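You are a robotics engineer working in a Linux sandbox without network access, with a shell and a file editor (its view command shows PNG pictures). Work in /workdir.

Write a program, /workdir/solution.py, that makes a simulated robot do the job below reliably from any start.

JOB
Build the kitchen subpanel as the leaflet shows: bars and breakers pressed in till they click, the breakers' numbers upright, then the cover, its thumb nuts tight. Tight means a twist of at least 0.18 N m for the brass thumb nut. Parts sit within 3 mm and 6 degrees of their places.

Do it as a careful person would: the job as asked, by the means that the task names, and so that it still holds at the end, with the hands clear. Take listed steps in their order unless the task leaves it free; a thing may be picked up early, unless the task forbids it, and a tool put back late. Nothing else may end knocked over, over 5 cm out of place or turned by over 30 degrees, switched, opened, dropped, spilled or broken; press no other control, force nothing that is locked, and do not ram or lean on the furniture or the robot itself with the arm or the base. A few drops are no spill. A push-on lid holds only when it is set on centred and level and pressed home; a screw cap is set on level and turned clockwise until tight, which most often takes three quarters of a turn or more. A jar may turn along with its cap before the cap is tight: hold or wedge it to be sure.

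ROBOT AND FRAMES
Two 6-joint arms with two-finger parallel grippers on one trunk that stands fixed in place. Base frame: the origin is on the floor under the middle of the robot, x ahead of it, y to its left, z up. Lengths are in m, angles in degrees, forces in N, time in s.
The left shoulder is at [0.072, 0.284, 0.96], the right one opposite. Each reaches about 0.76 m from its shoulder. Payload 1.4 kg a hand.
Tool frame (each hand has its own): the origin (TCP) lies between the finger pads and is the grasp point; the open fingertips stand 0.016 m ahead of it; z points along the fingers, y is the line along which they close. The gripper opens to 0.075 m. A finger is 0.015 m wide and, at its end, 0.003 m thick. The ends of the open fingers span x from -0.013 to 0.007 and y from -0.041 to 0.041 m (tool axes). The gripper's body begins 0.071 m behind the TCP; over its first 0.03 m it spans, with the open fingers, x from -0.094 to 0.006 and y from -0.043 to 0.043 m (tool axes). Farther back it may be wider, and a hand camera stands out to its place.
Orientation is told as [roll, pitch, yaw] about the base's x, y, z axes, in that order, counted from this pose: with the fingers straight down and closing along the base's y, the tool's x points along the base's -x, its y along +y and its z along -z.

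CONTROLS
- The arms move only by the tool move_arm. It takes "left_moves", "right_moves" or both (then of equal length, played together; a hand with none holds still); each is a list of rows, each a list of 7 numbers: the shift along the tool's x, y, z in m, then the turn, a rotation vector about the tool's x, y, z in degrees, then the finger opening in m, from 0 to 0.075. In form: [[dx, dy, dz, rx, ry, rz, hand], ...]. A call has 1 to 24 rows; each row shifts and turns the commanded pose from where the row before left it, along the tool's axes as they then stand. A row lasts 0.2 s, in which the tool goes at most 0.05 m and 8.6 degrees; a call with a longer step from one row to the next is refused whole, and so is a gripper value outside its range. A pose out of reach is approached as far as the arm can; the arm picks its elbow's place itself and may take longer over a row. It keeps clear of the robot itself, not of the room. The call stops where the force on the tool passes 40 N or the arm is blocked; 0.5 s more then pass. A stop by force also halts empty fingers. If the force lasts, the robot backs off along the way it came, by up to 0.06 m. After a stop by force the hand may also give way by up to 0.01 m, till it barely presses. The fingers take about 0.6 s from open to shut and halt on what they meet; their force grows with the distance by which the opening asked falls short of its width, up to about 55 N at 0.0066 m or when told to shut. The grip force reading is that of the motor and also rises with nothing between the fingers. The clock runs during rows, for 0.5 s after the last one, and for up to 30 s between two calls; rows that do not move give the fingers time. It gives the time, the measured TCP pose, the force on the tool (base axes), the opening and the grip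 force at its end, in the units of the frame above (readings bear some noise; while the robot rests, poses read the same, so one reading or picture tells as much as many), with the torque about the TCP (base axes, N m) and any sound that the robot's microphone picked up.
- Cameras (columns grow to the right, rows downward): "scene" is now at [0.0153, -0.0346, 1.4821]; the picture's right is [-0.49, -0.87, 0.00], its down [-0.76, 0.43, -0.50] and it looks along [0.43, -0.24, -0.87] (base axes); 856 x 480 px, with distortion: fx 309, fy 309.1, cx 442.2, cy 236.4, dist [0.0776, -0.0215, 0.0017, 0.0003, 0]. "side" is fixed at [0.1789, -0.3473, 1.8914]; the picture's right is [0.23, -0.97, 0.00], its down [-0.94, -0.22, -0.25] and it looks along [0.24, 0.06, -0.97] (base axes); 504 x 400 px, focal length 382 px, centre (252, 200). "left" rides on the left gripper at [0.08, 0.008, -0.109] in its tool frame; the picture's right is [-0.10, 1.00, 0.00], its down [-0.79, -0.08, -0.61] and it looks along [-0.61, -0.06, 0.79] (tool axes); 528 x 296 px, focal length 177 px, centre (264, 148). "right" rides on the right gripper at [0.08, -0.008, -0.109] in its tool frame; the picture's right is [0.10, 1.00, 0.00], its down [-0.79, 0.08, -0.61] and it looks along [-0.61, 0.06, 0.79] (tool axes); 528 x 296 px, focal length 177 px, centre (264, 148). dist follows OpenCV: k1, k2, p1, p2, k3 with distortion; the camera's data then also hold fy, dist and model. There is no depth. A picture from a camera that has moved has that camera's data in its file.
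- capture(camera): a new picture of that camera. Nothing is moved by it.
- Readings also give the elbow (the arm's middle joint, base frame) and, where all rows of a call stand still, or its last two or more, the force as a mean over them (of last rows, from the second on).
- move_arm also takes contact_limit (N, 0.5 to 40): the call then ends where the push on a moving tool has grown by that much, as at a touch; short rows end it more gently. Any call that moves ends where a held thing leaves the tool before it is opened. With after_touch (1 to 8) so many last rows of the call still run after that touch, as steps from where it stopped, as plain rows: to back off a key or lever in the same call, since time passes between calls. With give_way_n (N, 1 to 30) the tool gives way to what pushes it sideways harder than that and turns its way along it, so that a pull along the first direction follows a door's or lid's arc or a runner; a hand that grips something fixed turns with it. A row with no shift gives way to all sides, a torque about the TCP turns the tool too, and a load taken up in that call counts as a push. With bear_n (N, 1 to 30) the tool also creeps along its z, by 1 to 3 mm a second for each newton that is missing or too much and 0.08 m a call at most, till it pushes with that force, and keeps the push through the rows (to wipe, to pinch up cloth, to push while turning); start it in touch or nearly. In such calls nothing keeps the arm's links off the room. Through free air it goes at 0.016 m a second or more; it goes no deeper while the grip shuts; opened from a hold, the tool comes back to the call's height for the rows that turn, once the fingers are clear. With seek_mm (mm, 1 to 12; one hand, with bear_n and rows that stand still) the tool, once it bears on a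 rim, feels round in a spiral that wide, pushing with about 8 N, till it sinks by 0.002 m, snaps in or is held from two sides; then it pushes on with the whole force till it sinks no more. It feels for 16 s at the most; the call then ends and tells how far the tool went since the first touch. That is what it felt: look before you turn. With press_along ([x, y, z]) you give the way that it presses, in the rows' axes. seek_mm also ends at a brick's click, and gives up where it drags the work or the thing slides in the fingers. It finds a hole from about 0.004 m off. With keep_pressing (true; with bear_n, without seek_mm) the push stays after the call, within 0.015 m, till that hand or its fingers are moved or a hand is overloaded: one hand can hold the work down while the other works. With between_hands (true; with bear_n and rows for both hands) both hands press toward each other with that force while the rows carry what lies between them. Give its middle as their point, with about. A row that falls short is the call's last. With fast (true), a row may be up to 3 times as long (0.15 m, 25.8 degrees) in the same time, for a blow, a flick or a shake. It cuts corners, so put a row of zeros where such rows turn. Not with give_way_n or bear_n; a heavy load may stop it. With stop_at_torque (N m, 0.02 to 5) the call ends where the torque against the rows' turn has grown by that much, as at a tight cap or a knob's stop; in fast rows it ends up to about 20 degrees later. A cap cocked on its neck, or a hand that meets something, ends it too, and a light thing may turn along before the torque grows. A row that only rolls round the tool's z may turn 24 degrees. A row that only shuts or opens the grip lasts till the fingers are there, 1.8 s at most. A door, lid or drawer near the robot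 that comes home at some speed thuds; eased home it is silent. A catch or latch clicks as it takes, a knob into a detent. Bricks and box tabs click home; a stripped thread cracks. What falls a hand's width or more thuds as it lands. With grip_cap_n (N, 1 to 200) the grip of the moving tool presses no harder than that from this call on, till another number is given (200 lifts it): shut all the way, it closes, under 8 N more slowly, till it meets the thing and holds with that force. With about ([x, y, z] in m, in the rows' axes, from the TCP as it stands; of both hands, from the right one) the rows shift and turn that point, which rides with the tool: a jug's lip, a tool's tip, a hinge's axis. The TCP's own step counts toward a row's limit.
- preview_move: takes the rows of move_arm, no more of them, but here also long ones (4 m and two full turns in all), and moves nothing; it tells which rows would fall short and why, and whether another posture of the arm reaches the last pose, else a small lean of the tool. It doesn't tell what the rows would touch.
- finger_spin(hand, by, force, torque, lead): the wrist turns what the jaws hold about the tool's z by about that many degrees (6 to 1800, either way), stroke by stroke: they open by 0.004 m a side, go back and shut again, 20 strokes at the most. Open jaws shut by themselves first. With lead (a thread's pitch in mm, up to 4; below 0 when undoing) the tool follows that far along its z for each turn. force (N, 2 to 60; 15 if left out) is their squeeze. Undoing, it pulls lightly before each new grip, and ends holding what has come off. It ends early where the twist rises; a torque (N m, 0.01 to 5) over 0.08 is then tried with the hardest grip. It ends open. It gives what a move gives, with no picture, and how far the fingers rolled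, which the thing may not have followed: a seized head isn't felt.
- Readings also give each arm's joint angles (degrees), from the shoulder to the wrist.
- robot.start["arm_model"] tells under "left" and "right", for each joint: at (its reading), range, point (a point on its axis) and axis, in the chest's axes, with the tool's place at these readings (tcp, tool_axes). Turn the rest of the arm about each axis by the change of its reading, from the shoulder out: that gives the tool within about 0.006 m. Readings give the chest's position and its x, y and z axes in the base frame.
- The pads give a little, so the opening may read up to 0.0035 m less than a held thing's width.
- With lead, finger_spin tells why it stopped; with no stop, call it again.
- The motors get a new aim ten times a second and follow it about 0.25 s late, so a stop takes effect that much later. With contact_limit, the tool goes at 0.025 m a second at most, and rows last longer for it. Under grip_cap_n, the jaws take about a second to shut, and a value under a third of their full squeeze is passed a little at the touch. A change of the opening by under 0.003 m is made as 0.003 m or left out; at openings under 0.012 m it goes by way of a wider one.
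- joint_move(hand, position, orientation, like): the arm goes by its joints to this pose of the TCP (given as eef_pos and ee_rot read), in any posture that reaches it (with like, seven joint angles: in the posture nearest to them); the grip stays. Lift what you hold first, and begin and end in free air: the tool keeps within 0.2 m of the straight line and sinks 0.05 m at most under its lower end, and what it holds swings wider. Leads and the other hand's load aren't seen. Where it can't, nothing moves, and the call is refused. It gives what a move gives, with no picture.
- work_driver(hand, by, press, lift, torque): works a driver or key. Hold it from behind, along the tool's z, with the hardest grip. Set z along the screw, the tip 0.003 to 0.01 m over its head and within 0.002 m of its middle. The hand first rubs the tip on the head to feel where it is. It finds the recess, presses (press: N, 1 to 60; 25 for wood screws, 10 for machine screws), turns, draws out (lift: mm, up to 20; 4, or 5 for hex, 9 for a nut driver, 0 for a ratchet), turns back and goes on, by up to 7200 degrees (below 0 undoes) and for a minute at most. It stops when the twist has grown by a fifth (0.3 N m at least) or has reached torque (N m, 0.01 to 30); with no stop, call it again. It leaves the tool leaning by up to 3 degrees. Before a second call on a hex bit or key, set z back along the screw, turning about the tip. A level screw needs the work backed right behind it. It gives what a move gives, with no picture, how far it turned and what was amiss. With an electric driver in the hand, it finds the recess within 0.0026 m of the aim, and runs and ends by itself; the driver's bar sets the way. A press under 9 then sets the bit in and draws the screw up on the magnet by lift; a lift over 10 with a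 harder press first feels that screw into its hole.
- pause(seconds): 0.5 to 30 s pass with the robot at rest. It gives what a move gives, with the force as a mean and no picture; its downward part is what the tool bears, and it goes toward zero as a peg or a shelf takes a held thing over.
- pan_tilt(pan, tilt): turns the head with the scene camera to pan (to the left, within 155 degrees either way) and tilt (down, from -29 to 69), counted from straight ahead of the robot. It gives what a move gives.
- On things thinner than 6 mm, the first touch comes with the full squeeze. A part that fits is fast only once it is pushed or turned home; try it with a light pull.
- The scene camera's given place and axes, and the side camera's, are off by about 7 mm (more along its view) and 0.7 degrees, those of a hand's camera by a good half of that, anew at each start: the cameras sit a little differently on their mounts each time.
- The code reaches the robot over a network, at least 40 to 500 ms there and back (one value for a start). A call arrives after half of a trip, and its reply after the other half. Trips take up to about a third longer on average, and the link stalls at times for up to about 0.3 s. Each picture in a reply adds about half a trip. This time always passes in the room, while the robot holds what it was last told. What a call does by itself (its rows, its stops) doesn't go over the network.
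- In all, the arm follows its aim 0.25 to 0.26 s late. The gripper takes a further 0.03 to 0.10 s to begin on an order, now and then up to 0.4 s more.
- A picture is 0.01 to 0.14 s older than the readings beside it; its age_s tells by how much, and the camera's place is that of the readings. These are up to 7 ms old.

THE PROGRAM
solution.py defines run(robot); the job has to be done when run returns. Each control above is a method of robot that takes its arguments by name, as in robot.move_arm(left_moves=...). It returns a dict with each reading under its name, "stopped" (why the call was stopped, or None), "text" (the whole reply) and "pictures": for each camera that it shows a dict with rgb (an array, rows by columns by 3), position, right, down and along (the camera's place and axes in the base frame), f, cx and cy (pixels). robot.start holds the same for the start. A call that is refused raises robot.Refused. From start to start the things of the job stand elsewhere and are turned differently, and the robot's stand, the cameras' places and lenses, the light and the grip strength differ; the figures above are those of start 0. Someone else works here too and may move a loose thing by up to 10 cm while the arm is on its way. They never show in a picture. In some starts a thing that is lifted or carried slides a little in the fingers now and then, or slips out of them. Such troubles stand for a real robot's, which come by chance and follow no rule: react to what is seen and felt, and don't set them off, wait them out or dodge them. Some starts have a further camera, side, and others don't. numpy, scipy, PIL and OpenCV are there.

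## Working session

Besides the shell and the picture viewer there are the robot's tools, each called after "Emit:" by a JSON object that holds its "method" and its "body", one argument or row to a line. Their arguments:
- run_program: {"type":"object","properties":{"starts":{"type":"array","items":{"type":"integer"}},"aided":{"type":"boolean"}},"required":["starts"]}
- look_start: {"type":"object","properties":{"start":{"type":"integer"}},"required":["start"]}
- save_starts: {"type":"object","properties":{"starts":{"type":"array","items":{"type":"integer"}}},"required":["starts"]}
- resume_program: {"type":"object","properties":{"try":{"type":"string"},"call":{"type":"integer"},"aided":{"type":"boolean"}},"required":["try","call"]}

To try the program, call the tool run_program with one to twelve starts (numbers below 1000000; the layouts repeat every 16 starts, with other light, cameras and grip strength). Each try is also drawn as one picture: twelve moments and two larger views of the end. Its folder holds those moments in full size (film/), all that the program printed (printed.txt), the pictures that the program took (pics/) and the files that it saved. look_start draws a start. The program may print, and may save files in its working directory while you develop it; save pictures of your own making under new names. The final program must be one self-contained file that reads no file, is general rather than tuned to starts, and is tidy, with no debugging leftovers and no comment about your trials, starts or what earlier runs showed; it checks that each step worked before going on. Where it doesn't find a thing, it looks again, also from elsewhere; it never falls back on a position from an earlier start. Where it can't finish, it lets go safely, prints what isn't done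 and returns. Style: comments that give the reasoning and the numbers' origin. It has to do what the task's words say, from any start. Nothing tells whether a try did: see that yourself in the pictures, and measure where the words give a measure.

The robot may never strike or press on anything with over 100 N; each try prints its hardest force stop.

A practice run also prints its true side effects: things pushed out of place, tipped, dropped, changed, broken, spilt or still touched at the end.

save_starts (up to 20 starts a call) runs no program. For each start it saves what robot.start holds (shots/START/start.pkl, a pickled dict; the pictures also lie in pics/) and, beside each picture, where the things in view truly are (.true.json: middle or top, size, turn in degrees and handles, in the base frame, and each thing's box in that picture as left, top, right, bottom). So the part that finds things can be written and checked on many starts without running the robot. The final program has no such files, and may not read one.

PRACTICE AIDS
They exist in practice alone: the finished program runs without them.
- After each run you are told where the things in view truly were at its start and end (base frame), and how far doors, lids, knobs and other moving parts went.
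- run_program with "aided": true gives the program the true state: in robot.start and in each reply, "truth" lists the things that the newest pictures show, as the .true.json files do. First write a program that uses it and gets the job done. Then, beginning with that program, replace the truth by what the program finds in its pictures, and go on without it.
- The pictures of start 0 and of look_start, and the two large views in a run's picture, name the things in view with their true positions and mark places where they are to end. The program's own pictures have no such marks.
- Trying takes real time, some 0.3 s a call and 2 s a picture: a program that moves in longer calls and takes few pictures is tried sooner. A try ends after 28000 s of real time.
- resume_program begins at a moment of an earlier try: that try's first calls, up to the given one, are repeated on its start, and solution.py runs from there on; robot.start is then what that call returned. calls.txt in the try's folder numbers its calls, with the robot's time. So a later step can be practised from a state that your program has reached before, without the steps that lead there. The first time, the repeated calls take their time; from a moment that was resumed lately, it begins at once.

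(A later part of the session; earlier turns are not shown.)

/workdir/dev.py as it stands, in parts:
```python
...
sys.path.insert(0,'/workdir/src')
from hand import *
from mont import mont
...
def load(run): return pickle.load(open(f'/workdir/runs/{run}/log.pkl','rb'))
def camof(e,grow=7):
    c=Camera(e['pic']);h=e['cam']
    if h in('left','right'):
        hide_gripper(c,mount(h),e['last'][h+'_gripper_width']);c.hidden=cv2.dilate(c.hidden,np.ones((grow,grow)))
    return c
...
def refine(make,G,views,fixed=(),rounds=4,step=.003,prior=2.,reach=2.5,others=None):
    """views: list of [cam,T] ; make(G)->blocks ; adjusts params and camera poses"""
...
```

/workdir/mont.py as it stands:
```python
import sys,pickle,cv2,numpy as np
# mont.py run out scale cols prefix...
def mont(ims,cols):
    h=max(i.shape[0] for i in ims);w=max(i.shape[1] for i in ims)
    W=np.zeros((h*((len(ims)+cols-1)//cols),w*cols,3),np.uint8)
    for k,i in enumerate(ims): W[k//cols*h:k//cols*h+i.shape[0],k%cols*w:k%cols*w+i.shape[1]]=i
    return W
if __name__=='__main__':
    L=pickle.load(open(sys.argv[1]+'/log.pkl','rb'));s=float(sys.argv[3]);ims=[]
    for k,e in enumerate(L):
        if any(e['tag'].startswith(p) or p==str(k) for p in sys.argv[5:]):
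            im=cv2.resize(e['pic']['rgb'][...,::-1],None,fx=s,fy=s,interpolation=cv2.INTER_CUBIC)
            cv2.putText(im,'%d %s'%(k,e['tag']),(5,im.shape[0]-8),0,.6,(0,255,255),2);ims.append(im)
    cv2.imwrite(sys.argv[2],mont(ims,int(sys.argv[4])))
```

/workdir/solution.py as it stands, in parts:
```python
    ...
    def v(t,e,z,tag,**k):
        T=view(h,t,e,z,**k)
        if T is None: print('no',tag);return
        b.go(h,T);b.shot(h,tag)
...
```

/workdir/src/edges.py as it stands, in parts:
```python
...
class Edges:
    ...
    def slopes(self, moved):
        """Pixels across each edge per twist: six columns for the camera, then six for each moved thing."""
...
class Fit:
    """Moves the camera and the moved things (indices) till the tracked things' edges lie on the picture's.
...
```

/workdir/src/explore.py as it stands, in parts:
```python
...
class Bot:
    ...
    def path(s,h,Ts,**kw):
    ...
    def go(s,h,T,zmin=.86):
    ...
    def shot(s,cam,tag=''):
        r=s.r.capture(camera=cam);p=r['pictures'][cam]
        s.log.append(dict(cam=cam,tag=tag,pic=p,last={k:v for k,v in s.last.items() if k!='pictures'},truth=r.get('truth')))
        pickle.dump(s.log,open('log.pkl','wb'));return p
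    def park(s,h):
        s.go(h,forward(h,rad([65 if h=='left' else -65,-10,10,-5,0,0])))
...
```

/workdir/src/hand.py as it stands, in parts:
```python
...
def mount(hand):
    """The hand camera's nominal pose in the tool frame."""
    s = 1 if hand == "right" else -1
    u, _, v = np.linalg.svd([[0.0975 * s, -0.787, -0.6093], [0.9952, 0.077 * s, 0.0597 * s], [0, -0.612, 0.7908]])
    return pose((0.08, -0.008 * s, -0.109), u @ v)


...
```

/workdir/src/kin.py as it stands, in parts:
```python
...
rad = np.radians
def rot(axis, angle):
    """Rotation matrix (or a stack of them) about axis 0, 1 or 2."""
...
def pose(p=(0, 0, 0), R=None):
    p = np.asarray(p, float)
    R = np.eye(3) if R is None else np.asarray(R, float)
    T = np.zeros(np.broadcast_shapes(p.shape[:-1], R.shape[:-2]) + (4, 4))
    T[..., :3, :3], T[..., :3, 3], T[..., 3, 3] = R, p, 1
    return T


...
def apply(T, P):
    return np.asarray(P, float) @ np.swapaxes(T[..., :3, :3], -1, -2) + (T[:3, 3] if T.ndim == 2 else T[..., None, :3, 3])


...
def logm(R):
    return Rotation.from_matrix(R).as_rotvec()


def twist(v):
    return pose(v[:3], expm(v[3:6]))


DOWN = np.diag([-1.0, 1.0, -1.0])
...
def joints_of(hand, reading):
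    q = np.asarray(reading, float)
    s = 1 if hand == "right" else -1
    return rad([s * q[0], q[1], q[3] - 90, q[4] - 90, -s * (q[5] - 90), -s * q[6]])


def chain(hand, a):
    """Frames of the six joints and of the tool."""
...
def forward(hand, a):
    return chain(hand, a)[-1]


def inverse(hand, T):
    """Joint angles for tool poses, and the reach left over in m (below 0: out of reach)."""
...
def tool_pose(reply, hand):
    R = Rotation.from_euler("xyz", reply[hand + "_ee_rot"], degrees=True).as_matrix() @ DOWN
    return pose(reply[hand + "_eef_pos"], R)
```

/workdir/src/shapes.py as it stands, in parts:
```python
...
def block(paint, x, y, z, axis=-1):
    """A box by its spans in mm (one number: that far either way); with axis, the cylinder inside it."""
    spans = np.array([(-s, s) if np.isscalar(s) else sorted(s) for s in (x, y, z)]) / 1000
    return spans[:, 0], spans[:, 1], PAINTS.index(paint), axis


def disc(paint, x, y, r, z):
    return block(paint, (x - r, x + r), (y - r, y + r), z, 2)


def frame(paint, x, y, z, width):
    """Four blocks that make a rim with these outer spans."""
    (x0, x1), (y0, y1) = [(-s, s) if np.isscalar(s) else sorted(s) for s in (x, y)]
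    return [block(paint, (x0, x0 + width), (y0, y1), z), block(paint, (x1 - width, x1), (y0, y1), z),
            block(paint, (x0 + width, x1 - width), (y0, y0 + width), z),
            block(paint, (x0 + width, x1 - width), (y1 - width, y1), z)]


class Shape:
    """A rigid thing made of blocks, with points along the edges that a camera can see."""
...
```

View /workdir/v/a.png

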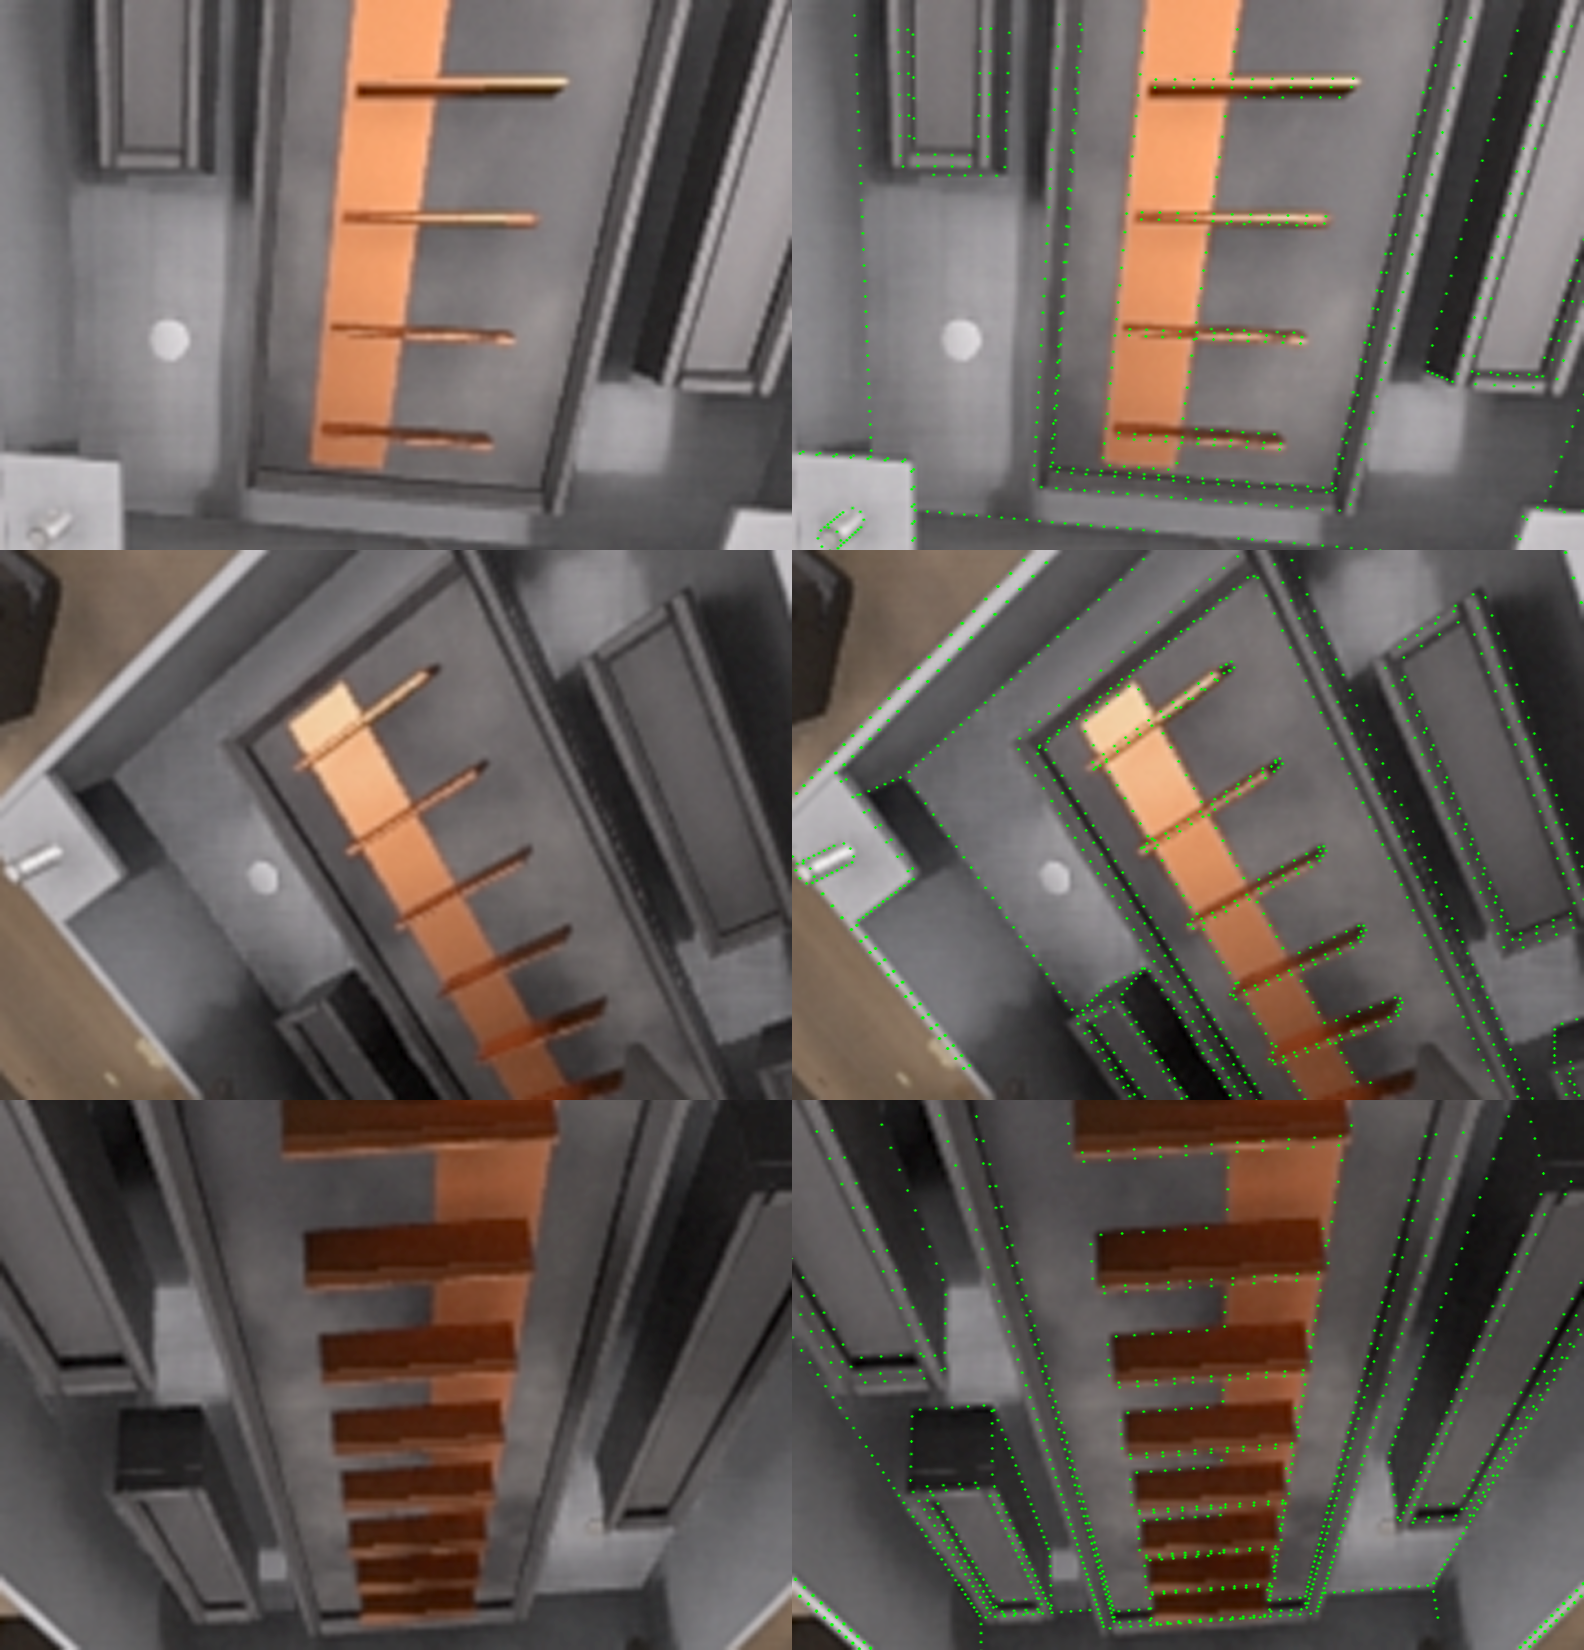

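```bash
cd /workdir; cat > t1.py <<'E'
from dev import *
G={'H': 62, 'wall': 3, 'tx': 67, 'ty': 117, 'tab': 2, 'sx': 82, 'sy': 132, 'sr': 2.8, 'sh': 77.8, 'rx': 43.03, 'ry': 131.74, 'rz': 19.29, 'rw': 4.5, 'rf': 14.29,'rm':16.5, 'fx0': 57.24, 'fx1': 78.62, 'fy': 54.18, 'pz': 26.93, 'pw': 3.3, 'pf': 22.64,'pm':24.5, 'nx0': 57.61, 'nx1': 78.95, 'ny0': 18.86, 'ny1': 96.76, 'pitch': 25.4, 'bx0': 22.5, 'bx1': 22.5, 'bt': 0.9, 'bz': 26.73, 'fl': 3, 'busx0': 3.56, 'busx1': 24.1, 'busy': 125.29, 'X': 100, 'Y': 150, 'scx': 68.0, 'scy': 95.0, 'scr': 5.0}
def boxshape(p):
    g=type('g',(),p)
    B=frame('wall',g.X,g.Y,(0,g.H-.1),g.wall)+frame('steel',g.X,g.Y,(g.H-.1,g.H),g.wall)+[block('floor',g.X-g.wall,g.Y-g.wall,(0,g.fl))]
    for a in(-1,1):
        for b in(-1,1):
            B+=[block('steel',(a*g.tx,a*(g.X-g.wall)),(b*g.ty,b*(g.Y-g.wall)),(g.H-g.tab,g.H)),disc('tin',a*g.sx,b*g.sy,g.sr,(g.H,g.sh))]
        B+=[disc('steel',g.scx,a*g.scy,g.scr,(g.fl,g.fl+1))]
    B+=[block('black',g.rx,g.ry,(g.fl,g.rf))]+frame('black',g.rx,g.ry,(g.rf,g.rm),g.rw)+frame('black',g.rx,g.ry,(g.rm,g.rz),.6)
    for x,y in(((g.fx0,g.fx1),g.fy),((-g.nx0,-g.nx1),(g.ny0,g.ny1)),((-g.nx0,-g.nx1),(-g.ny0,-g.ny1))):
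        B+=[block('black',x,y,(g.fl,g.pf))]+frame('black',x,y,(g.pf,g.pm),g.pw)+frame('black',x,y,(g.pm,g.pz),.6)
    B+=[block('copper',(g.busx0,g.busx1),g.busy,(g.rf,g.rf+.3))]
    B+=[block('copper',(-g.bx0,g.bx1),((k-4.5)*g.pitch-g.bt,(k-4.5)*g.pitch+g.bt),(g.rf,g.bz)) for k in range(10)]
    return B
V=[];Ls={};F=pickle.load(open('boxfits2.pkl','rb'))
for run,k,Tb,T,s in F:
    Ls.setdefault(run,load(run));c=camof(Ls[run][k]);c.T=T;V.append([c,Tb])
G=refine(boxshape,G,V,fixed=('Y','H','tab','X'),rounds=4,step=.004)
pickle.dump([(run,k,Tb,v[0].T,s) for (run,k,Tb,T,s),v in zip(F,V)],open('boxfits3.pkl','wb'))
E
python3 t1.py
cat > t2.py <<'E'
from dev import *
from scipy.optimize import least_squares
F=pickle.load(open('boxfits3.pkl','rb'));Ls={r:load(r) for r in set(f[0] for f in F)}
def torques(h,a):
    C=chain(h,a);M=[(C[1],(0,0,.13),1.5),(C[2],(.12,0,.05),1.),(C[3],(0,0,-.04),.45),(C[4],(0,0,-.02),.4),(C[5],(0,0,-.07),.7)]
    t=np.zeros(6)
    for j,ax in enumerate([2,1,1,1,0,2]):
        for i,(T,p,m) in enumerate(M):
            if i+1>=j: t[j]+=C[j][:3,ax]@np.cross(apply(T,p)-C[j][:3,3],[0,0,-9.8*m])
    return t
for run in Ls:
  for h in('left','right'):
    D=[(joints_of(h,Ls[run][k]['last'][h+'_joint angles']),inverse(h,tool_pose(Ls[run][k]['last'],h))[0],inv(Tb)@T,Tb) for r,k,Tb,T,s in F if r==run and Ls[run][k]['cam']==h]
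    if not D: continue
    Tq=np.array([torques(h,d[0]) for d in D])
    for name,feat in(('off',0),('grav',1),('grav+sign',2)):
        def res(x,raw=False):
            r=[]
            for (a0,a,C,Tb),t in zip(D,Tq):
                dq=x[:6]+(feat>0)*x[6:12]*t/np.array([1,8,4,1,1,1])+(feat>1)*x[22:28]*np.tanh(t/.05)
                E=inv(Tb@twist(np.r_[x[18:21],0,0,x[21]])@C)@forward(h,a+dq)@mount(h)@twist(x[12:18])
                E=inv(mount(h))@E@mount(h) if 0 else E
                r.append(np.r_[E[:3,3]/.0005,logm(E[:3,:3])/.002])
            if raw: return np.array(r)
            return np.r_[np.ravel(r),x[:12]/.03,x[12:15]/.003,x[15:18]/.005,x[18:21]/[.01,.01,.003],x[21]/.02,x[22:]/.01]
        s=least_squares(res,np.zeros(28));r=res(s.x,True)
        print(run,h,name,'mm',(r[:,:3].std(0)*.5).round(2),'deg',np.degrees(r[:,3:].std(0)*.002).round(2))
        print('   off',np.degrees(s.x[:6]).round(2),'k',np.degrees(s.x[6:12]).round(2),'bl',np.degrees(s.x[22:]).round(2),'\n   mount',(s.x[12:15]*1e3).round(1),np.degrees(s.x[15:18]).round(2),'box',(D[0][3][:3,3]+s.x[18:21]),np.degrees(s.x[21]).round(2))
E
python3 t2.py
```

```text
0.6821987628252613 {'H': 62, 'wall': 3.06, 'tx': 67.02, 'ty': 117.08, 'tab': 2, 'sx': 82.07, 'sy': 132.15, 'sr': 2.76, 'sh': 77.93, 'rx': 43.18, 'ry': 131.59, 'rz': 20.56, 'rw': 4.35, 'rf': 14.06, 'rm': 18.15, 'fx0': 57.23, 'fx1': 77.53, 'fy': 54.16, 'pz': 27.64, 'pw': 2.97, 'pf': 23.95, 'pm': 23.45, 'nx0': 57.24, 'nx1': 79.02, 'ny0': 18.73, 'ny1': 97.02, 'pitch': 25.45, 'bx0': 22.85, 'bx1': 22.2, 'bt': 0.76, 'bz': 26.68, 'fl': 3.42, 'busx0': 3.74, 'busx1': 24.3, 'busy': 125.41, 'X': 100, 'Y': 150, 'scx': 68.0, 'scy': 95.0, 'scr': 5.0}
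{'pw': 2.0, 'pf': 2.0, 'pm': 2.0, 'scx': 2.0, 'scy': 2.0, 'scr': 2.0}
004_start0 right off mm [1.13 0.69 0.6 ] deg [0.17 0.24 0.19]
   off [ 0.33 -0.48 -0.37 -2.07 -0.17  0.99] k [-0.  0.  0. -0.  0.  0.] bl [0. 0. 0. 0. 0. 0.] 
   mount [-0.8  2.8 -5.7] [-0.13  0.14  0.09] box [ 0.5623 -0.1978  0.7348] 0.97
004_start0 right grav mm [1.2  0.67 0.66] deg [0.16 0.2  0.17]
   off [ 0.33 -0.88  0.66 -2.07 -0.21  0.97] k [ 0.    0.16 -0.62 -0.26  0.74  0.  ] bl [0. 0. 0. 0. 0. 0.] 
   mount [-0.7  2.7 -5.6] [-0.15  0.16  0.11] box [ 0.5619 -0.1978  0.735 ] 0.96
004_start0 right grav+sign mm [1.27 0.67 0.64] deg [0.14 0.19 0.15]
   off [ 0.36 -0.73  0.55 -1.93 -0.18  0.92] k [ 0.    0.12 -0.63  0.23  1.16 -0.  ] bl [ 0.   -0.08  0.06 -0.2  -0.09  0.  ] 
   mount [-0.9  2.6 -5.5] [-0.16  0.1   0.07] box [ 0.5619 -0.1977  0.7352] 0.93
006_start15 left off mm [1.17 1.62 0.92] deg [0.35 0.18 0.14]
   off [ 0.48 -0.83  1.37 -0.3  -0.64  0.99] k [-0.  0.  0. -0. -0.  0.] bl [0. 0. 0. 0. 0. 0.] 
   mount [-3.1  1.  -3.2] [-0.07 -0.06 -0.01] box [0.5489 0.0006 0.7322] 0.07
006_start15 left grav mm [1.18 1.56 0.92] deg [0.34 0.17 0.14]
   off [ 0.48 -0.98 -0.74 -0.2  -0.64  1.  ] k [ 0.    0.08  1.48 -0.01  0.06  0.  ] bl [0. 0. 0. 0. 0. 0.] 
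   mount [-3.1  0.8 -2.9] [-0.08 -0.05 -0.  ] box [0.549  0.0005 0.7324] 0.07
006_start15 left grav+sign mm [1.18 1.54 0.91] deg [0.33 0.17 0.15]
   off [ 0.49 -0.8  -0.63 -0.18 -0.65  0.99] k [-0.    0.04  1.43  0.02  1.03 -0.  ] bl [ 0.   -0.09 -0.07 -0.   -0.2   0.  ] 
   mount [-3.1  0.8 -2.8] [-0.1  -0.06 -0.01] box [0.549  0.0006 0.7324] 0.07
006_start15 right off mm [0.93 0.85 0.74] deg [0.19 0.21 0.16]
   off [ 0.98 -0.08  0.46 -2.01 -1.57  1.53] k [-0.  0. -0. -0.  0.  0.] bl [0. 0. 0. 0. 0. 0.] 
   mount [-0.4  4.5  2.5] [-0.11  0.09  0.02] box [0.5549 0.0027 0.73  ] 0.45
006_start15 right grav mm [0.84 0.76 0.85] deg [0.14 0.17 0.15]
   off [ 0.96 -1.87  0.54 -1.78 -1.54  1.59] k [ 0.    0.79 -0.06  0.57  0.17 -0.  ] bl [0. 0. 0. 0. 0. 0.] 
   mount [-0.7  4.4  2.6] [-0.11  0.09  0.02] box [0.5537 0.0017 0.7343] 0.49
006_start15 right grav+sign mm [0.83 0.76 0.85] deg [0.14 0.17 0.14]
   off [ 0.97 -1.7   0.5  -1.61 -1.56  1.58] k [-0.    0.8  -0.06  0.57  0.55 -0.  ] bl [ 0.   -0.19  0.06 -0.18 -0.07  0.  ] 
   mount [-0.7  4.4  2.6] [-0.11  0.09  0.03] box [0.5537 0.0017 0.7343] 0.48
```

```bash
cd /workdir; cat > src/parts.py <<'E'
from hand import *

# The box, measured in close pictures (mm). Its frame: middle of its foot, x away from the robot, y to the left.
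PITCH, TRAY_FLOOR, POCKET_FLOOR, RIM = 25.4, 14, 22, 62
STUDS = [(x, y) for x in (82, -82) for y in (132, -132)]
POCKETS = [(68, 0, 50), (-68, 58, 35), (-68, -58, 35)]  # middle, and half the length of its bar


def box_blocks():
    blocks = frame("wall", 100, 150, (0, RIM - 0.1), 3) + frame("steel", 100, 150, (RIM - 0.1, RIM), 3)
    blocks += [block("floor", 97, 147, (0, 3)), block("black", 43, 131.6, (3, TRAY_FLOOR))]
    blocks += frame("black", 43, 131.6, (TRAY_FLOOR, 17.5), 4.4) + frame("black", 43, 131.6, (17.5, 20.3), 0.6)
    for x, y in STUDS:
        sx, sy = np.sign(x), np.sign(y)
        blocks += [block("steel", (67 * sx, 97 * sx), (117 * sy, 147 * sy), (RIM - 2, RIM)), disc("tin", x, y, 2.8, (RIM, 78))]
    for x, y, half in POCKETS:
        xs, ys = (x - 10.8, x + 10.8), (y - half - 4, y + half + 4)
        blocks += [block("black", xs, ys, (3, POCKET_FLOOR))]
        blocks += frame("black", xs, ys, (POCKET_FLOOR, 24.5), 3.3) + frame("black", xs, ys, (24.5, 27.5), 0.6)
    blocks += [block("copper", (3.8, 24.2), 125.4, (TRAY_FLOOR, TRAY_FLOOR + 0.3))]
    return blocks + [block("copper", 22.5, (y - 0.8, y + 0.8), (TRAY_FLOOR, 26.7)) for y in (np.arange(10) - 4.5) * PITCH]


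BOX = Shape(box_blocks(), 0.004)
E
sed -i 's/from hand import/from parts import/' dev.py
cat > t1.py <<'E'
from dev import *
F=pickle.load(open('boxfits3.pkl','rb'));Ls={r:load(r) for r in set(f[0] for f in F)}
acc={};out=[]
for run,k,Tb,T,s in F:
    e=Ls[run][k];c=camof(e);c.T=T
    f=Fit(c,[(BOX,Tb)],[0],[],np.diag([.003]*3+[.02]*3),.73,wide=False);out.append((run,k,Tb,c.T,f.share[0]))
    E=f.edges;J=E.slopes([]);xy=(E.uv-c.c)/c.f;r2=(xy**2).sum(1)
    n=E.normal;rn=(xy*n).sum(1)*177
    X=np.c_[rn,n[:,0],n[:,1],rn*r2];w=f.weight
    M=np.linalg.inv(J.T@(J*w[:,None]));B=X.T@(J*w[:,None])
    a=acc.setdefault((run,e['cam']),[0,0]);a[0]=a[0]+X.T@(X*w[:,None])-B@M@B.T;a[1]=a[1]+X.T@(w*f.miss)-B@M@(J.T@(w*f.miss))
    if k%5==0: print(k,np.sqrt((w*f.miss**2).sum()/w.sum()).round(2),np.sqrt(np.diag(f.spread))*np.r_[[1e3]*3,[57.3]*3],e['pic']['age_s'])
for k,(H,g) in acc.items(): print(k,np.linalg.solve(H,g),np.sqrt(np.diag(np.linalg.inv(H))))
pickle.dump(out,open('boxfits3.pkl','wb'))
E
python3 t1.py
cat > t2.py <<'E'
from dev import *
from scipy.optimize import least_squares
F=pickle.load(open('boxfits3.pkl','rb'));Ls={r:load(r) for r in set(f[0] for f in F)}
run='006_start15'
for h in('left','right'):
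    K=[k for r,k,Tb,T,s in F if r==run and Ls[run][k]['cam']==h]
    A=lambda k:inverse(h,tool_pose(Ls[run][k]['last'],h))[0]
    D=[(A(k),inv(Tb)@T,Tb) for r,k,Tb,T,s in F if r==run and Ls[run][k]['cam']==h]
    n=len(D)
    def res(x):
        r=[]
        for i,(a,C,Tb) in enumerate(D):
            dq=x[:6]+x[16+6*i:22+6*i]
            E=inv(Tb@twist(np.r_[x[12:15],0,0,x[15]])@C)@forward(h,a+dq)@mount(h)@twist(x[6:12])
            r.append(np.r_[E[:3,3]/.0002,logm(E[:3,:3])/.001])
        return np.r_[np.ravel(r),x[:6]/.03,x[6:9]/.003,x[9:12]/.005,x[12:15]/[.01,.01,.003],x[15]/.02,x[16:]/.004]
    s=least_squares(res,np.zeros(16+6*n));print(h,np.degrees(s.x[:6]),s.x[6:16],np.std(s.fun[:6*n]))
    for i,k in enumerate(K): print(k,np.degrees(s.x[16+6*i:22+6*i]).round(2),np.degrees(A(k)-A(k-1)).round(),np.degrees(A(k)).round(),np.degrees(A(k)-joints_of(h,Ls[run][k]['last'][h+'_joint angles'])).round(1) if i<2 else '')
E
python3 t2.py
```

```text
5 0.24 [0.4943 0.443  0.1476 0.1076 0.1014 0.0548] 0.037
10 0.26 [0.4001 0.2752 0.1162 0.0705 0.0767 0.0412] 0.041
20 0.25 [0.3492 0.4314 0.1147 0.0901 0.0663 0.051 ] 0.038
25 0.24 [0.9162 0.7011 0.322  0.1649 0.1912 0.0954] 0.033
30 0.24 [0.5594 0.4907 0.1602 0.0922 0.0922 0.0598] 0.029
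35 0.25 [0.3615 0.3795 0.136  0.0902 0.0803 0.0496] 0.022
40 0.24 [0.3376 0.3988 0.1801 0.0931 0.0774 0.0491] 0.027
45 0.26 [0.4465 0.381  0.316  0.1143 0.1209 0.0913] 0.045
50 0.28 [0.2371 0.4607 0.1971 0.0942 0.0487 0.0495] 0.038
('004_start0', 'right') [ 0.0014 -0.0035  0.4631  0.0004] [0.0012 0.1289 0.2347 0.0007]
('006_start15', 'left') [0.0007 0.0747 0.3084 0.0002] [0.0011 0.1495 0.228  0.0009]
('006_start15', 'right') [ 0.001  -0.0291  0.3266  0.0002] [0.001  0.1385 0.2027 0.0006]
left [ 0.4787 -1.8175  2.114  -0.0394 -0.6293  1.0641] [-0.0031  0.0004 -0.0022 -0.0005 -0.0006  0.0002  0.0006 -0.0037  0.0005  0.0026] 0.9518928084264787
19 [ 0.14 -0.16 -0.02  0.08 -0.4  -0.06] [ 17.  39. -92.  76. -22.  93.] [-12.  54. -30. -38.  -7. 107.] [-0.   0.1 -0.   0.  -0.   0. ]
20 [ 0.09  0.08 -0.4   0.36 -0.03 -0.06] [ -18.  -10.   11.  -15.   11. -107.] [-29.  44. -19. -53.   4.   0.] [-0.  -0.  -0.  -0.   0.1  0. ]
21 [ 0.01 -0.14  0.29  0.    0.05 -0.28] [  5.  15. -21.  13. -35. -58.] [-24.  59. -40. -40. -31. -57.] 
22 [-0.02  0.26 -0.89  0.7  -0.04  0.16] [  9.  -4.  -6.  16.  13. 104.] [-15.  55. -46. -24. -19.  47.] 
23 [-0.1  -0.04  0.41 -0.19  0.41  0.12] [-19.   4.   0.  -9.  22.  48.] [-34.  60. -46. -33.   3.  95.] 
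24 [-0.03  0.04 -0.36  0.19  0.11  0.04] [  20.    1.   -3.   15.  -37. -188.] [-13.  61. -49. -18. -34. -94.] 
25 [ 0.24 -0.04  0.1  -0.04 -0.23  0.08] [ -6.  -1.  -1.   2.  32. 183.] [-19.  59. -50. -16.  -2.  90.] 
26 [ 0.33 -0.43  1.01 -1.22 -0.44 -0.16] [ -5. -18.  20. -13.   2. -90.] [-25.  42. -30. -29.  -0.  -1.] 
27 [-0.13  0.41 -0.3   0.23  0.3   0.09] [-21.  14.  -7. -10.   2. -54.] [-46.  56. -37. -39.   2. -54.] 
28 [-0.22  0.03 -0.17  0.04 -0.11 -0.23] [  8. -19.  35. -27.  22.  56.] [-37.  37.  -2. -66.  24.   2.] 
29 [ 0.04 -0.12  0.15  0.13  0.04 -0.12] [ 19.  20. -35.  18. -35.  44.] [-18.  57. -37. -47. -11.  46.] 
30 [-0.45  0.27  0.   -0.06  0.28  0.38] [-20.   1. -17.  28.  26.  17.] [-38.  59. -54. -20.  15.  64.] 
31 [ 0.43 -0.17  0.2  -0.28 -0.16  0.03] [ 31.   1.   1.   8. -49. -81.] [ -7.  60. -53. -12. -34. -17.] 
32 [-0.24 -0.1   0.07 -0.12  0.29  0.28] [-20.  -2.   0.  -3.  17. -48.] [-28.  58. -53. -14. -17. -65.] 
33 [ 0.12 -0.02  0.21  0.08  0.07 -0.24] [ -3.   8.   0. -36.  11.   7.] [-31.  66. -53. -50.  -6. -59.] 
34 [-0.21  0.11 -0.28  0.1  -0.14 -0.01] [  5. -13.   5.  23.  11.  23.] [-26.  53. -48. -28.   5. -36.] 
right [ 1.0162 -0.2524  0.7627 -2.0851 -1.5948  1.474 ] [-0.0006  0.0033  0.0036 -0.0014  0.0016  0.0005  0.0084 -0.0025 -0.0071  0.0072] 0.410672802834511
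35 [-0.   -0.11  0.28 -0.02 -0.03  0.29] [ 93.  72. -56. -35.  10. -56.] [ 27.  61. -45. -41.  10. -56.] [ 0.   0.   0.1 -0.1 -0.  -0. ]
36 [-0.02  0.1   0.15 -0.35 -0.06 -0.34] [ 13.  -6.  -2.  25. -39.  55.] [ 40.  56. -47. -16. -28.  -1.] [ 0.   0.1 -0.1  0.1  0.  -0. ]
37 [ 0.13  0.09 -0.09  0.15 -0.06  0.04] [ -9.   5.  -4. -17.  23. -24.] [ 31.  61. -51. -33.  -5. -25.] 
38 [-0.05  0.15 -0.16  0.1  -0.24  0.  ] [  6. -14.  17.  -9.   7.  26.] [ 37.  47. -35. -42.   2.   1.] 
39 [ 0.14 -0.09  0.08 -0.02  0.11 -0.08] [-16.  16. -16.   9.  -1.  14.] [ 21.  63. -50. -33.   1.  15.] 
40 [-0.26 -0.02  0.11  0.12 -0.17  0.15] [  8.   3.  -4.  -5.  18. -64.] [ 28.  66. -54. -39.  19. -49.] 
41 [ 0.07  0.12 -0.17  0.2  -0.15 -0.05] [  8. -12.   4.   6. -13. 122.] [ 36.  54. -50. -33.   5.  73.] 
42 [-0.02  0.3  -0.16 -0.05  0.03 -0.09] [   0.    5.   -1.    9.  -30. -107.] [ 37.  60. -51. -24. -25. -34.] 
43 [ 0.08 -0.09  0.11 -0.46  0.13 -0.09] [-16. -27.  36. -11.  31.  34.] [ 21.  32. -15. -35.   6.  -0.] 
44 [-0.09 -0.1  -0.07 -0.05 -0.04 -0.26] [  6.  22. -39.  22.   7.  70.] [ 27.  54. -54. -13.  14.  70.] 
45 [-0.09 -0.03  0.29  0.14  0.02  0.22] [  8.  13.   0. -39. -16. -35.] [ 35.  67. -54. -53.  -3.  35.] 
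46 [ 0.16 -0.11  0.01 -0.1  -0.04 -0.1 ] [ -5. -16.   9.  34.  16.  21.] [ 30.  51. -45. -18.  13.  56.] 
47 [-0.23  0.04 -0.04  0.07  0.19  0.26] [  4.  -3.  25. -45. -23. -72.] [ 34.  49. -20. -64. -10. -15.] 
48 [ 0.18 -0.06  0.06 -0.26  0.07  0.06] [ -2. -10.  19.  -2. -21. -26.] [ 31.  38.  -0. -65. -32. -41.] 
49 [-0.06 -0.07 -0.05  0.15  0.09  0.12] [-11.  27. -52.  39.  48. -39.] [ 20.  65. -53. -27.  17. -80.] 
50 [ 0.09 -0.14 -0.35  0.33  0.11 -0.08] [ -8. -26.  47. -38.  -5.  84.] [ 12.  38.  -6. -65.  11.   4.] 
```

```bash
cd /workdir; cat > solution.py <<'E'
import sys
sys.path.insert(0,'/workdir/src')
from explore import *
def run(robot):
    b=Bot(robot)
    b.park('right')
    h='left'
    T=pose((.53,.03,.86),rot(2,rad(-25))@rot(1,rad(-25))@DOWN)
    b.go(h,T);b.shot(h,'rep');b.last=robot.pause(seconds=2);b.shot(h,'rep')
    def step(d,n=1):
        R=b.T(h)[:3,:3];b.last=robot.move_arm(left_moves=[[*(R.T@d/n).tolist(),0,0,0,.075]]*n)
    for ax,tag in ((np.array([.45,.89,0]),'tan'),(np.array([.89,-.45,0]),'rad'),(np.array([0,0,1.]),'z')):
        for s in [1]*4+[-1]*8+[1]*4:
            step(ax*s*.002);b.shot(h,tag)
    for v in (1,8):
      for d in ((.03,0,0),(-.03,0,0),(0,.03,0),(0,-.03,0),(0,0,.03),(0,0,-.02)):
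        step(np.array(d),v);step(-np.array(d),v);b.shot(h,'ret%d'%v)
E
```

```text
(no output)
```

Emit:
{"method": "run_program", "body": {
  "starts": [15]
}}

```text
start 15: the program ran to its end; ended at 125 s after 139 calls; force stops 0; side effects: none; picture: runs/007_start15/film.png
truly, at the start (base frame, m): grey subpanel cover middle [0.582, 0.294, 0.74], turned 8.0 degrees; red breaker middle [0.704, -0.425, 0.742], turned 110.0 degrees; blue breaker middle [0.48, -0.352, 0.742], turned -61.0 degrees; white breaker middle [0.539, -0.223, 0.742], turned 109.0 degrees; wide green breaker middle [0.668, -0.215, 0.755], turned -157.0 degrees; red breaker middle [0.383, -0.177, 0.742], turned -5.0 degrees; red breaker middle [0.582, -0.346, 0.742], turned 171.0 degrees; blue breaker middle [0.368, -0.284, 0.742], turned -3.0 degrees; white breaker middle [0.392, -0.483, 0.742], turned 49.0 degrees; blue breaker middle [0.686, -0.322, 0.742], turned 176.0 degrees; short neutral bar middle [0.413, 0.103, 0.742], turned -87.0 degrees; short neutral bar middle [0.426, 0.017, 0.742], turned -91.0 degrees; long brass ground bar middle [0.332, -0.037, 0.737], turned 85.0 degrees; brass thumb nut middle [0.368, 0.131, 0.738], turned -152.0 degrees; brass thumb nut middle [0.339, 0.186, 0.738], turned -59.0 degrees; brass thumb nut middle [0.391, -0.058, 0.738], turned -131.0 degrees
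truly, at the end (base frame, m): grey subpanel cover middle [0.582, 0.294, 0.74], turned 8.0 degrees; red breaker middle [0.704, -0.425, 0.742], turned 110.0 degrees; blue breaker middle [0.48, -0.352, 0.742], turned -61.0 degrees; white breaker middle [0.539, -0.223, 0.742], turned 109.0 degrees; wide green breaker middle [0.668, -0.215, 0.755], turned -157.0 degrees; red breaker middle [0.383, -0.177, 0.742], turned -5.0 degrees; red breaker middle [0.582, -0.346, 0.742], turned 171.0 degrees; blue breaker middle [0.368, -0.284, 0.742], turned -3.0 degrees; white breaker middle [0.392, -0.483, 0.742], turned 49.0 degrees; blue breaker middle [0.686, -0.322, 0.742], turned 176.0 degrees; short neutral bar middle [0.413, 0.103, 0.742], turned -87.0 degrees; short neutral bar middle [0.426, 0.017, 0.742], turned -91.0 degrees; long brass ground bar middle [0.332, -0.037, 0.737], turned 85.0 degrees; brass thumb nut middle [0.368, 0.131, 0.738], turned -152.0 degrees; brass thumb nut middle [0.339, 0.186, 0.738], turned -59.0 degrees; brass thumb nut middle [0.391, -0.058, 0.738], turned -131.0 degrees
```

```bash
cd /workdir; cat > t1.py <<'E'
from dev import *
L=load('007_start15');Tb=pose((.549,.0005,.732));h='left'
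M=mount(h)@twist([-.0031,.0008,-.003,0,0,0]);prev=None
for k,e in enumerate(L):
    c=camof(e);f=Fit(c,[(BOX,Tb)],[0],[],np.diag([.006]*3+[.04]*3),.73)
    Tt=c.T@inv(M);Tr=tool_pose(e['last'],h)
    if k==0: T0,R0=Tt,Tr;d0=inverse(h,Tt)[0]-inverse(h,Tr)[0]
    B=np.array([[.89,-.45,0],[.45,.89,0],[0,0,1]])
    print(k,e['tag'],'read',(B@(Tr-R0)[:3,3]*1e3).round(1),'true',(B@(Tt-T0)[:3,3]*1e3).round(1),'dq',np.degrees(inverse(h,Tt)[0]-inverse(h,Tr)[0]-d0).round(2))
E
python3 t1.py
```

```text
0 rep read [0. 0. 0.] true [0. 0. 0.] dq [0. 0. 0. 0. 0. 0.]
1 rep read [ 0.3  0.3 -0.3] true [ 0.1  0.1 -0. ] dq [-0.05  0.06 -0.19  0.25  0.13  0.07]
2 tan read [ 0.4  2.3 -0.1] true [0.3 2.2 0. ] dq [-0.04  0.09 -0.22  0.22  0.12  0.06]
3 tan read [ 0.8  4.3 -0.5] true [0.4 4.1 0.1] dq [-0.03 -0.09  0.04  0.09  0.06  0.05]
4 tan read [ 0.6  6.  -0.3] true [0.6 6.2 0.1] dq [-0.03  0.09 -0.26  0.26  0.18  0.07]
5 tan read [ 1.   8.6 -0.3] true [ 0.7  8.7 -0. ] dq [-0.03 -0.08  0.07  0.04  0.16  0.07]
6 tan read [ 1.3  8.3 -0.3] true [1.  8.8 0.1] dq [ 0.02  0.   -0.11  0.18  0.12  0.03]
7 tan read [ 1.3  6.3 -0.2] true [1.1 8.7 0. ] dq [ 0.22  0.   -0.07  0.14  0.14  0.04]
8 tan read [ 1.3  5.8 -0.4] true [1.1 8.6 0.1] dq [ 0.27 -0.01 -0.12  0.2   0.11  0.02]
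9 tan read [ 1.1  3.9 -0.3] true [1.1 6.7 0.1] dq [ 0.25  0.01 -0.13  0.17  0.15  0.03]
10 tan read [1.2 1.3 0.2] true [1.1 3.7 0.1] dq [ 0.22  0.02 -0.03  0.07  0.15  0.01]
11 tan read [ 1.3 -0.9 -0.1] true [1.  1.7 0.1] dq [ 0.25 -0.04  0.01  0.09  0.1   0.02]
12 tan read [ 1.  -2.9 -0.1] true [ 1.  -0.4  0.3] dq [ 0.23 -0.01 -0.08  0.13  0.14  0.06]
13 tan read [ 1.3 -5.2  0.1] true [ 1.2 -2.3  0.3] dq [ 0.27  0.03 -0.12  0.19  0.11  0.05]
14 tan read [ 1.3 -5.  -0.1] true [ 1.3 -2.3  0.3] dq [ 0.28 -0.03 -0.04  0.11  0.04  0.03]
15 tan read [ 1.6 -3.1 -0.1] true [ 1.4 -2.3  0.4] dq [ 0.06 -0.05 -0.03  0.12  0.1   0.08]
16 tan read [ 1.4 -2.   0.2] true [ 1.4 -2.   0.3] dq [-0.03  0.05 -0.14  0.14  0.07  0.06]
17 tan read [ 1.8 -0.2 -0.1] true [ 1.5 -0.3  0.4] dq [-0.05 -0.04 -0.06  0.15  0.14  0.09]
18 rad read [ 4.2 -0.5  1.1] true [ 3.9 -0.5  1.7] dq [-0.04 -0.07 -0.03  0.13  0.15  0.11]
19 rad read [6.6 0.1 0.9] true [6.5 0.1 1.3] dq [-0.06  0.02 -0.12  0.18  0.2   0.11]
20 rad read [8.9 0.1 1.4] true [8.8 0.1 1.9] dq [-0.05  0.01 -0.13  0.21  0.17  0.11]
21 rad read [10.7  0.3  1.1] true [10.8  0.1  1.5] dq [-0.07  0.11 -0.32  0.33  0.2   0.11]
22 rad read [ 9.3  0.4 -0.6] true [ 9.2  0.3 -0.6] dq [-0.04  0.1  -0.2   0.27  0.09  0.08]
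23 rad read [ 5.2  0.6 -6.2] true [ 5.1  0.6 -6.5] dq [-0.03  0.07 -0.08  0.12  0.11  0.12]
24 rad read [  2.4   0.6 -10.8] true [  2.1   1.  -11.4] dq [0.02 0.06 0.02 0.04 0.08 0.04]
25 rad read [  0.8   0.7 -10.8] true [  0.4   1.1 -11.2] dq [0.02 0.02 0.04 0.05 0.1  0.05]
26 rad read [ -1.2   1.  -11.2] true [ -1.5   1.3 -11.7] dq [-0.    0.05  0.02  0.03  0.12  0.06]
27 rad read [ -2.8   0.9 -10.6] true [ -3.1   1.4 -11.3] dq [0.01 0.08 0.01 0.01 0.12 0.05]
28 rad read [ -5.    1.5 -10.7] true [ -5.4   1.6 -11.6] dq [-0.01  0.06  0.07 -0.03  0.1   0.07]
29 rad read [ -6.5   1.2 -11.1] true [ -7.1   1.6 -11.7] dq [ 0.03  0.09 -0.06  0.13  0.1   0.06]
30 rad read [ -6.6   1.3 -11.4] true [ -7.1   1.6 -11.5] dq [ 0.01  0.11 -0.22  0.28  0.12  0.08]
31 rad read [-2.8  1.1 -6.3] true [-2.7  1.5 -5.8] dq [ 0.01  0.07 -0.24  0.2   0.17  0.11]
32 rad read [ 0.2  0.9 -1.9] true [ 0.2  1.3 -0.9] dq [ 0.02 -0.07 -0.11  0.14  0.08  0.03]
33 rad read [2.9 0.5 0.6] true [2.7 1.2 1.4] dq [ 0.01  0.05 -0.31  0.36  0.2   0.07]
34 z read [2.9 0.8 2.3] true [2.9 1.2 3. ] dq [ 0.01  0.04 -0.25  0.29  0.1   0.07]
35 z read [2.2 1.2 3. ] true [2.2 1.3 3.4] dq [-0.03  0.02 -0.12  0.12  0.14  0.1 ]
36 z read [3.5 1.  6. ] true [3.6 1.1 6.4] dq [-0.03  0.08 -0.25  0.25  0.15  0.1 ]
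37 z read [2.7 0.8 7. ] true [2.7 1.3 7.1] dq [ 0.    0.07 -0.18  0.19  0.15  0.06]
38 z read [2.8 0.7 6.9] true [2.7 1.3 7.1] dq [ 0.02 -0.03  0.    0.06  0.14  0.05]
39 z read [2.8 1.1 6.6] true [2.8 1.3 6.9] dq [-0.01  0.09 -0.27  0.28  0.15  0.08]
40 z read [3.3 0.9 6.3] true [3.4 1.3 6.5] dq [ 0.01  0.16 -0.37  0.36  0.14  0.07]
41 z read [4.1 0.3 4.8] true [4.  1.3 5.4] dq [ 0.08  0.04 -0.23  0.3   0.13  0.11]
42 z read [4.1 1.1 3.5] true [4.  1.4 4.1] dq [-0.04  0.05 -0.25  0.29  0.25  0.13]
43 z read [3.7 1.1 1.1] true [3.6 1.5 1.8] dq [ 0.01  0.15 -0.48  0.5   0.1   0.09]
44 z read [ 3.7  1.  -1.2] true [ 3.8  1.6 -0.6] dq [ 0.04  0.09 -0.31  0.3   0.07  0.05]
45 z read [ 3.2  1.2 -3.7] true [ 3.   1.7 -3.2] dq [ 0.04 -0.03 -0.06  0.13  0.07  0.05]
46 z read [ 3.3  0.6 -3.4] true [ 3.   1.7 -3.3] dq [ 0.09  0.   -0.04  0.1   0.11  0.08]
47 z read [ 3.1  1.4 -3.8] true [ 3.   1.6 -3.3] dq [-0.02  0.   -0.13  0.17  0.16  0.09]
48 z read [ 2.6  1.3 -2.7] true [ 2.5  1.8 -2.6] dq [ 0.02 -0.01  0.    0.03  0.11  0.05]
49 z read [ 2.2  1.2 -2.5] true [ 2.1  1.8 -2.5] dq [ 0.02 -0.01 -0.    0.04  0.19  0.14]
50 ret1 read [  0.7   3.6 -13.2] true [  0.1   5.9 -11.9] dq [ 0.23 -0.46  0.6  -0.27  0.03 -0.04]
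51 ret1 read [4.  0.5 3.9] true [3.8 0.7 3.8] dq [-0.06  0.24 -0.5   0.51  0.32  0.12]
52 ret1 read [4.4 1.8 6.2] true [3.4 3.5 4.2] dq [ 0.15  0.32 -0.26  0.43  0.12  0.06]
53 ret1 read [ -0.7   2.  -13.5] true [ -1.1   3.7 -14. ] dq [ 0.12 -0.08  0.26 -0.12  0.19  0.05]
54 ret1 read [ 1.5  2.3 -4.5] true [ 1.3  3.5 -4.7] dq [ 0.06 -0.    0.04  0.04  0.21  0.05]
55 ret1 read [ 0.5  2.7 -7.8] true [ 0.5  3.6 -7.7] dq [ 0.04 -0.03  0.04 -0.    0.16  0.02]
56 ret8 read [ 0.9  3.9 -9.5] true [  0.6   6.9 -10. ] dq [ 0.31 -0.07  0.25 -0.12  0.02 -0.06]
57 ret8 read [2.4 0.3 1.6] true [2.3 0.5 2.3] dq [-0.06 -0.07 -0.03  0.1   0.25  0.11]
58 ret8 read [2.4 2.5 3.2] true [2.5 4.9 3.7] dq [ 0.23  0.14 -0.4   0.4   0.12  0.07]
59 ret8 read [ 0.3  2.1 -9.1] true [-0.1  2.6 -9.7] dq [ 0.   -0.03  0.17 -0.07  0.2   0.09]
60 ret8 read [ 1.1  2.1 -2.7] true [ 0.9  2.7 -2.5] dq [-0.01 -0.01 -0.04  0.09  0.21  0.02]
61 ret8 read [ 1.7  2.4 -4.3] true [ 1.4  3.1 -4.4] dq [ 0.01  0.05 -0.1   0.16  0.22  0.1 ]
```

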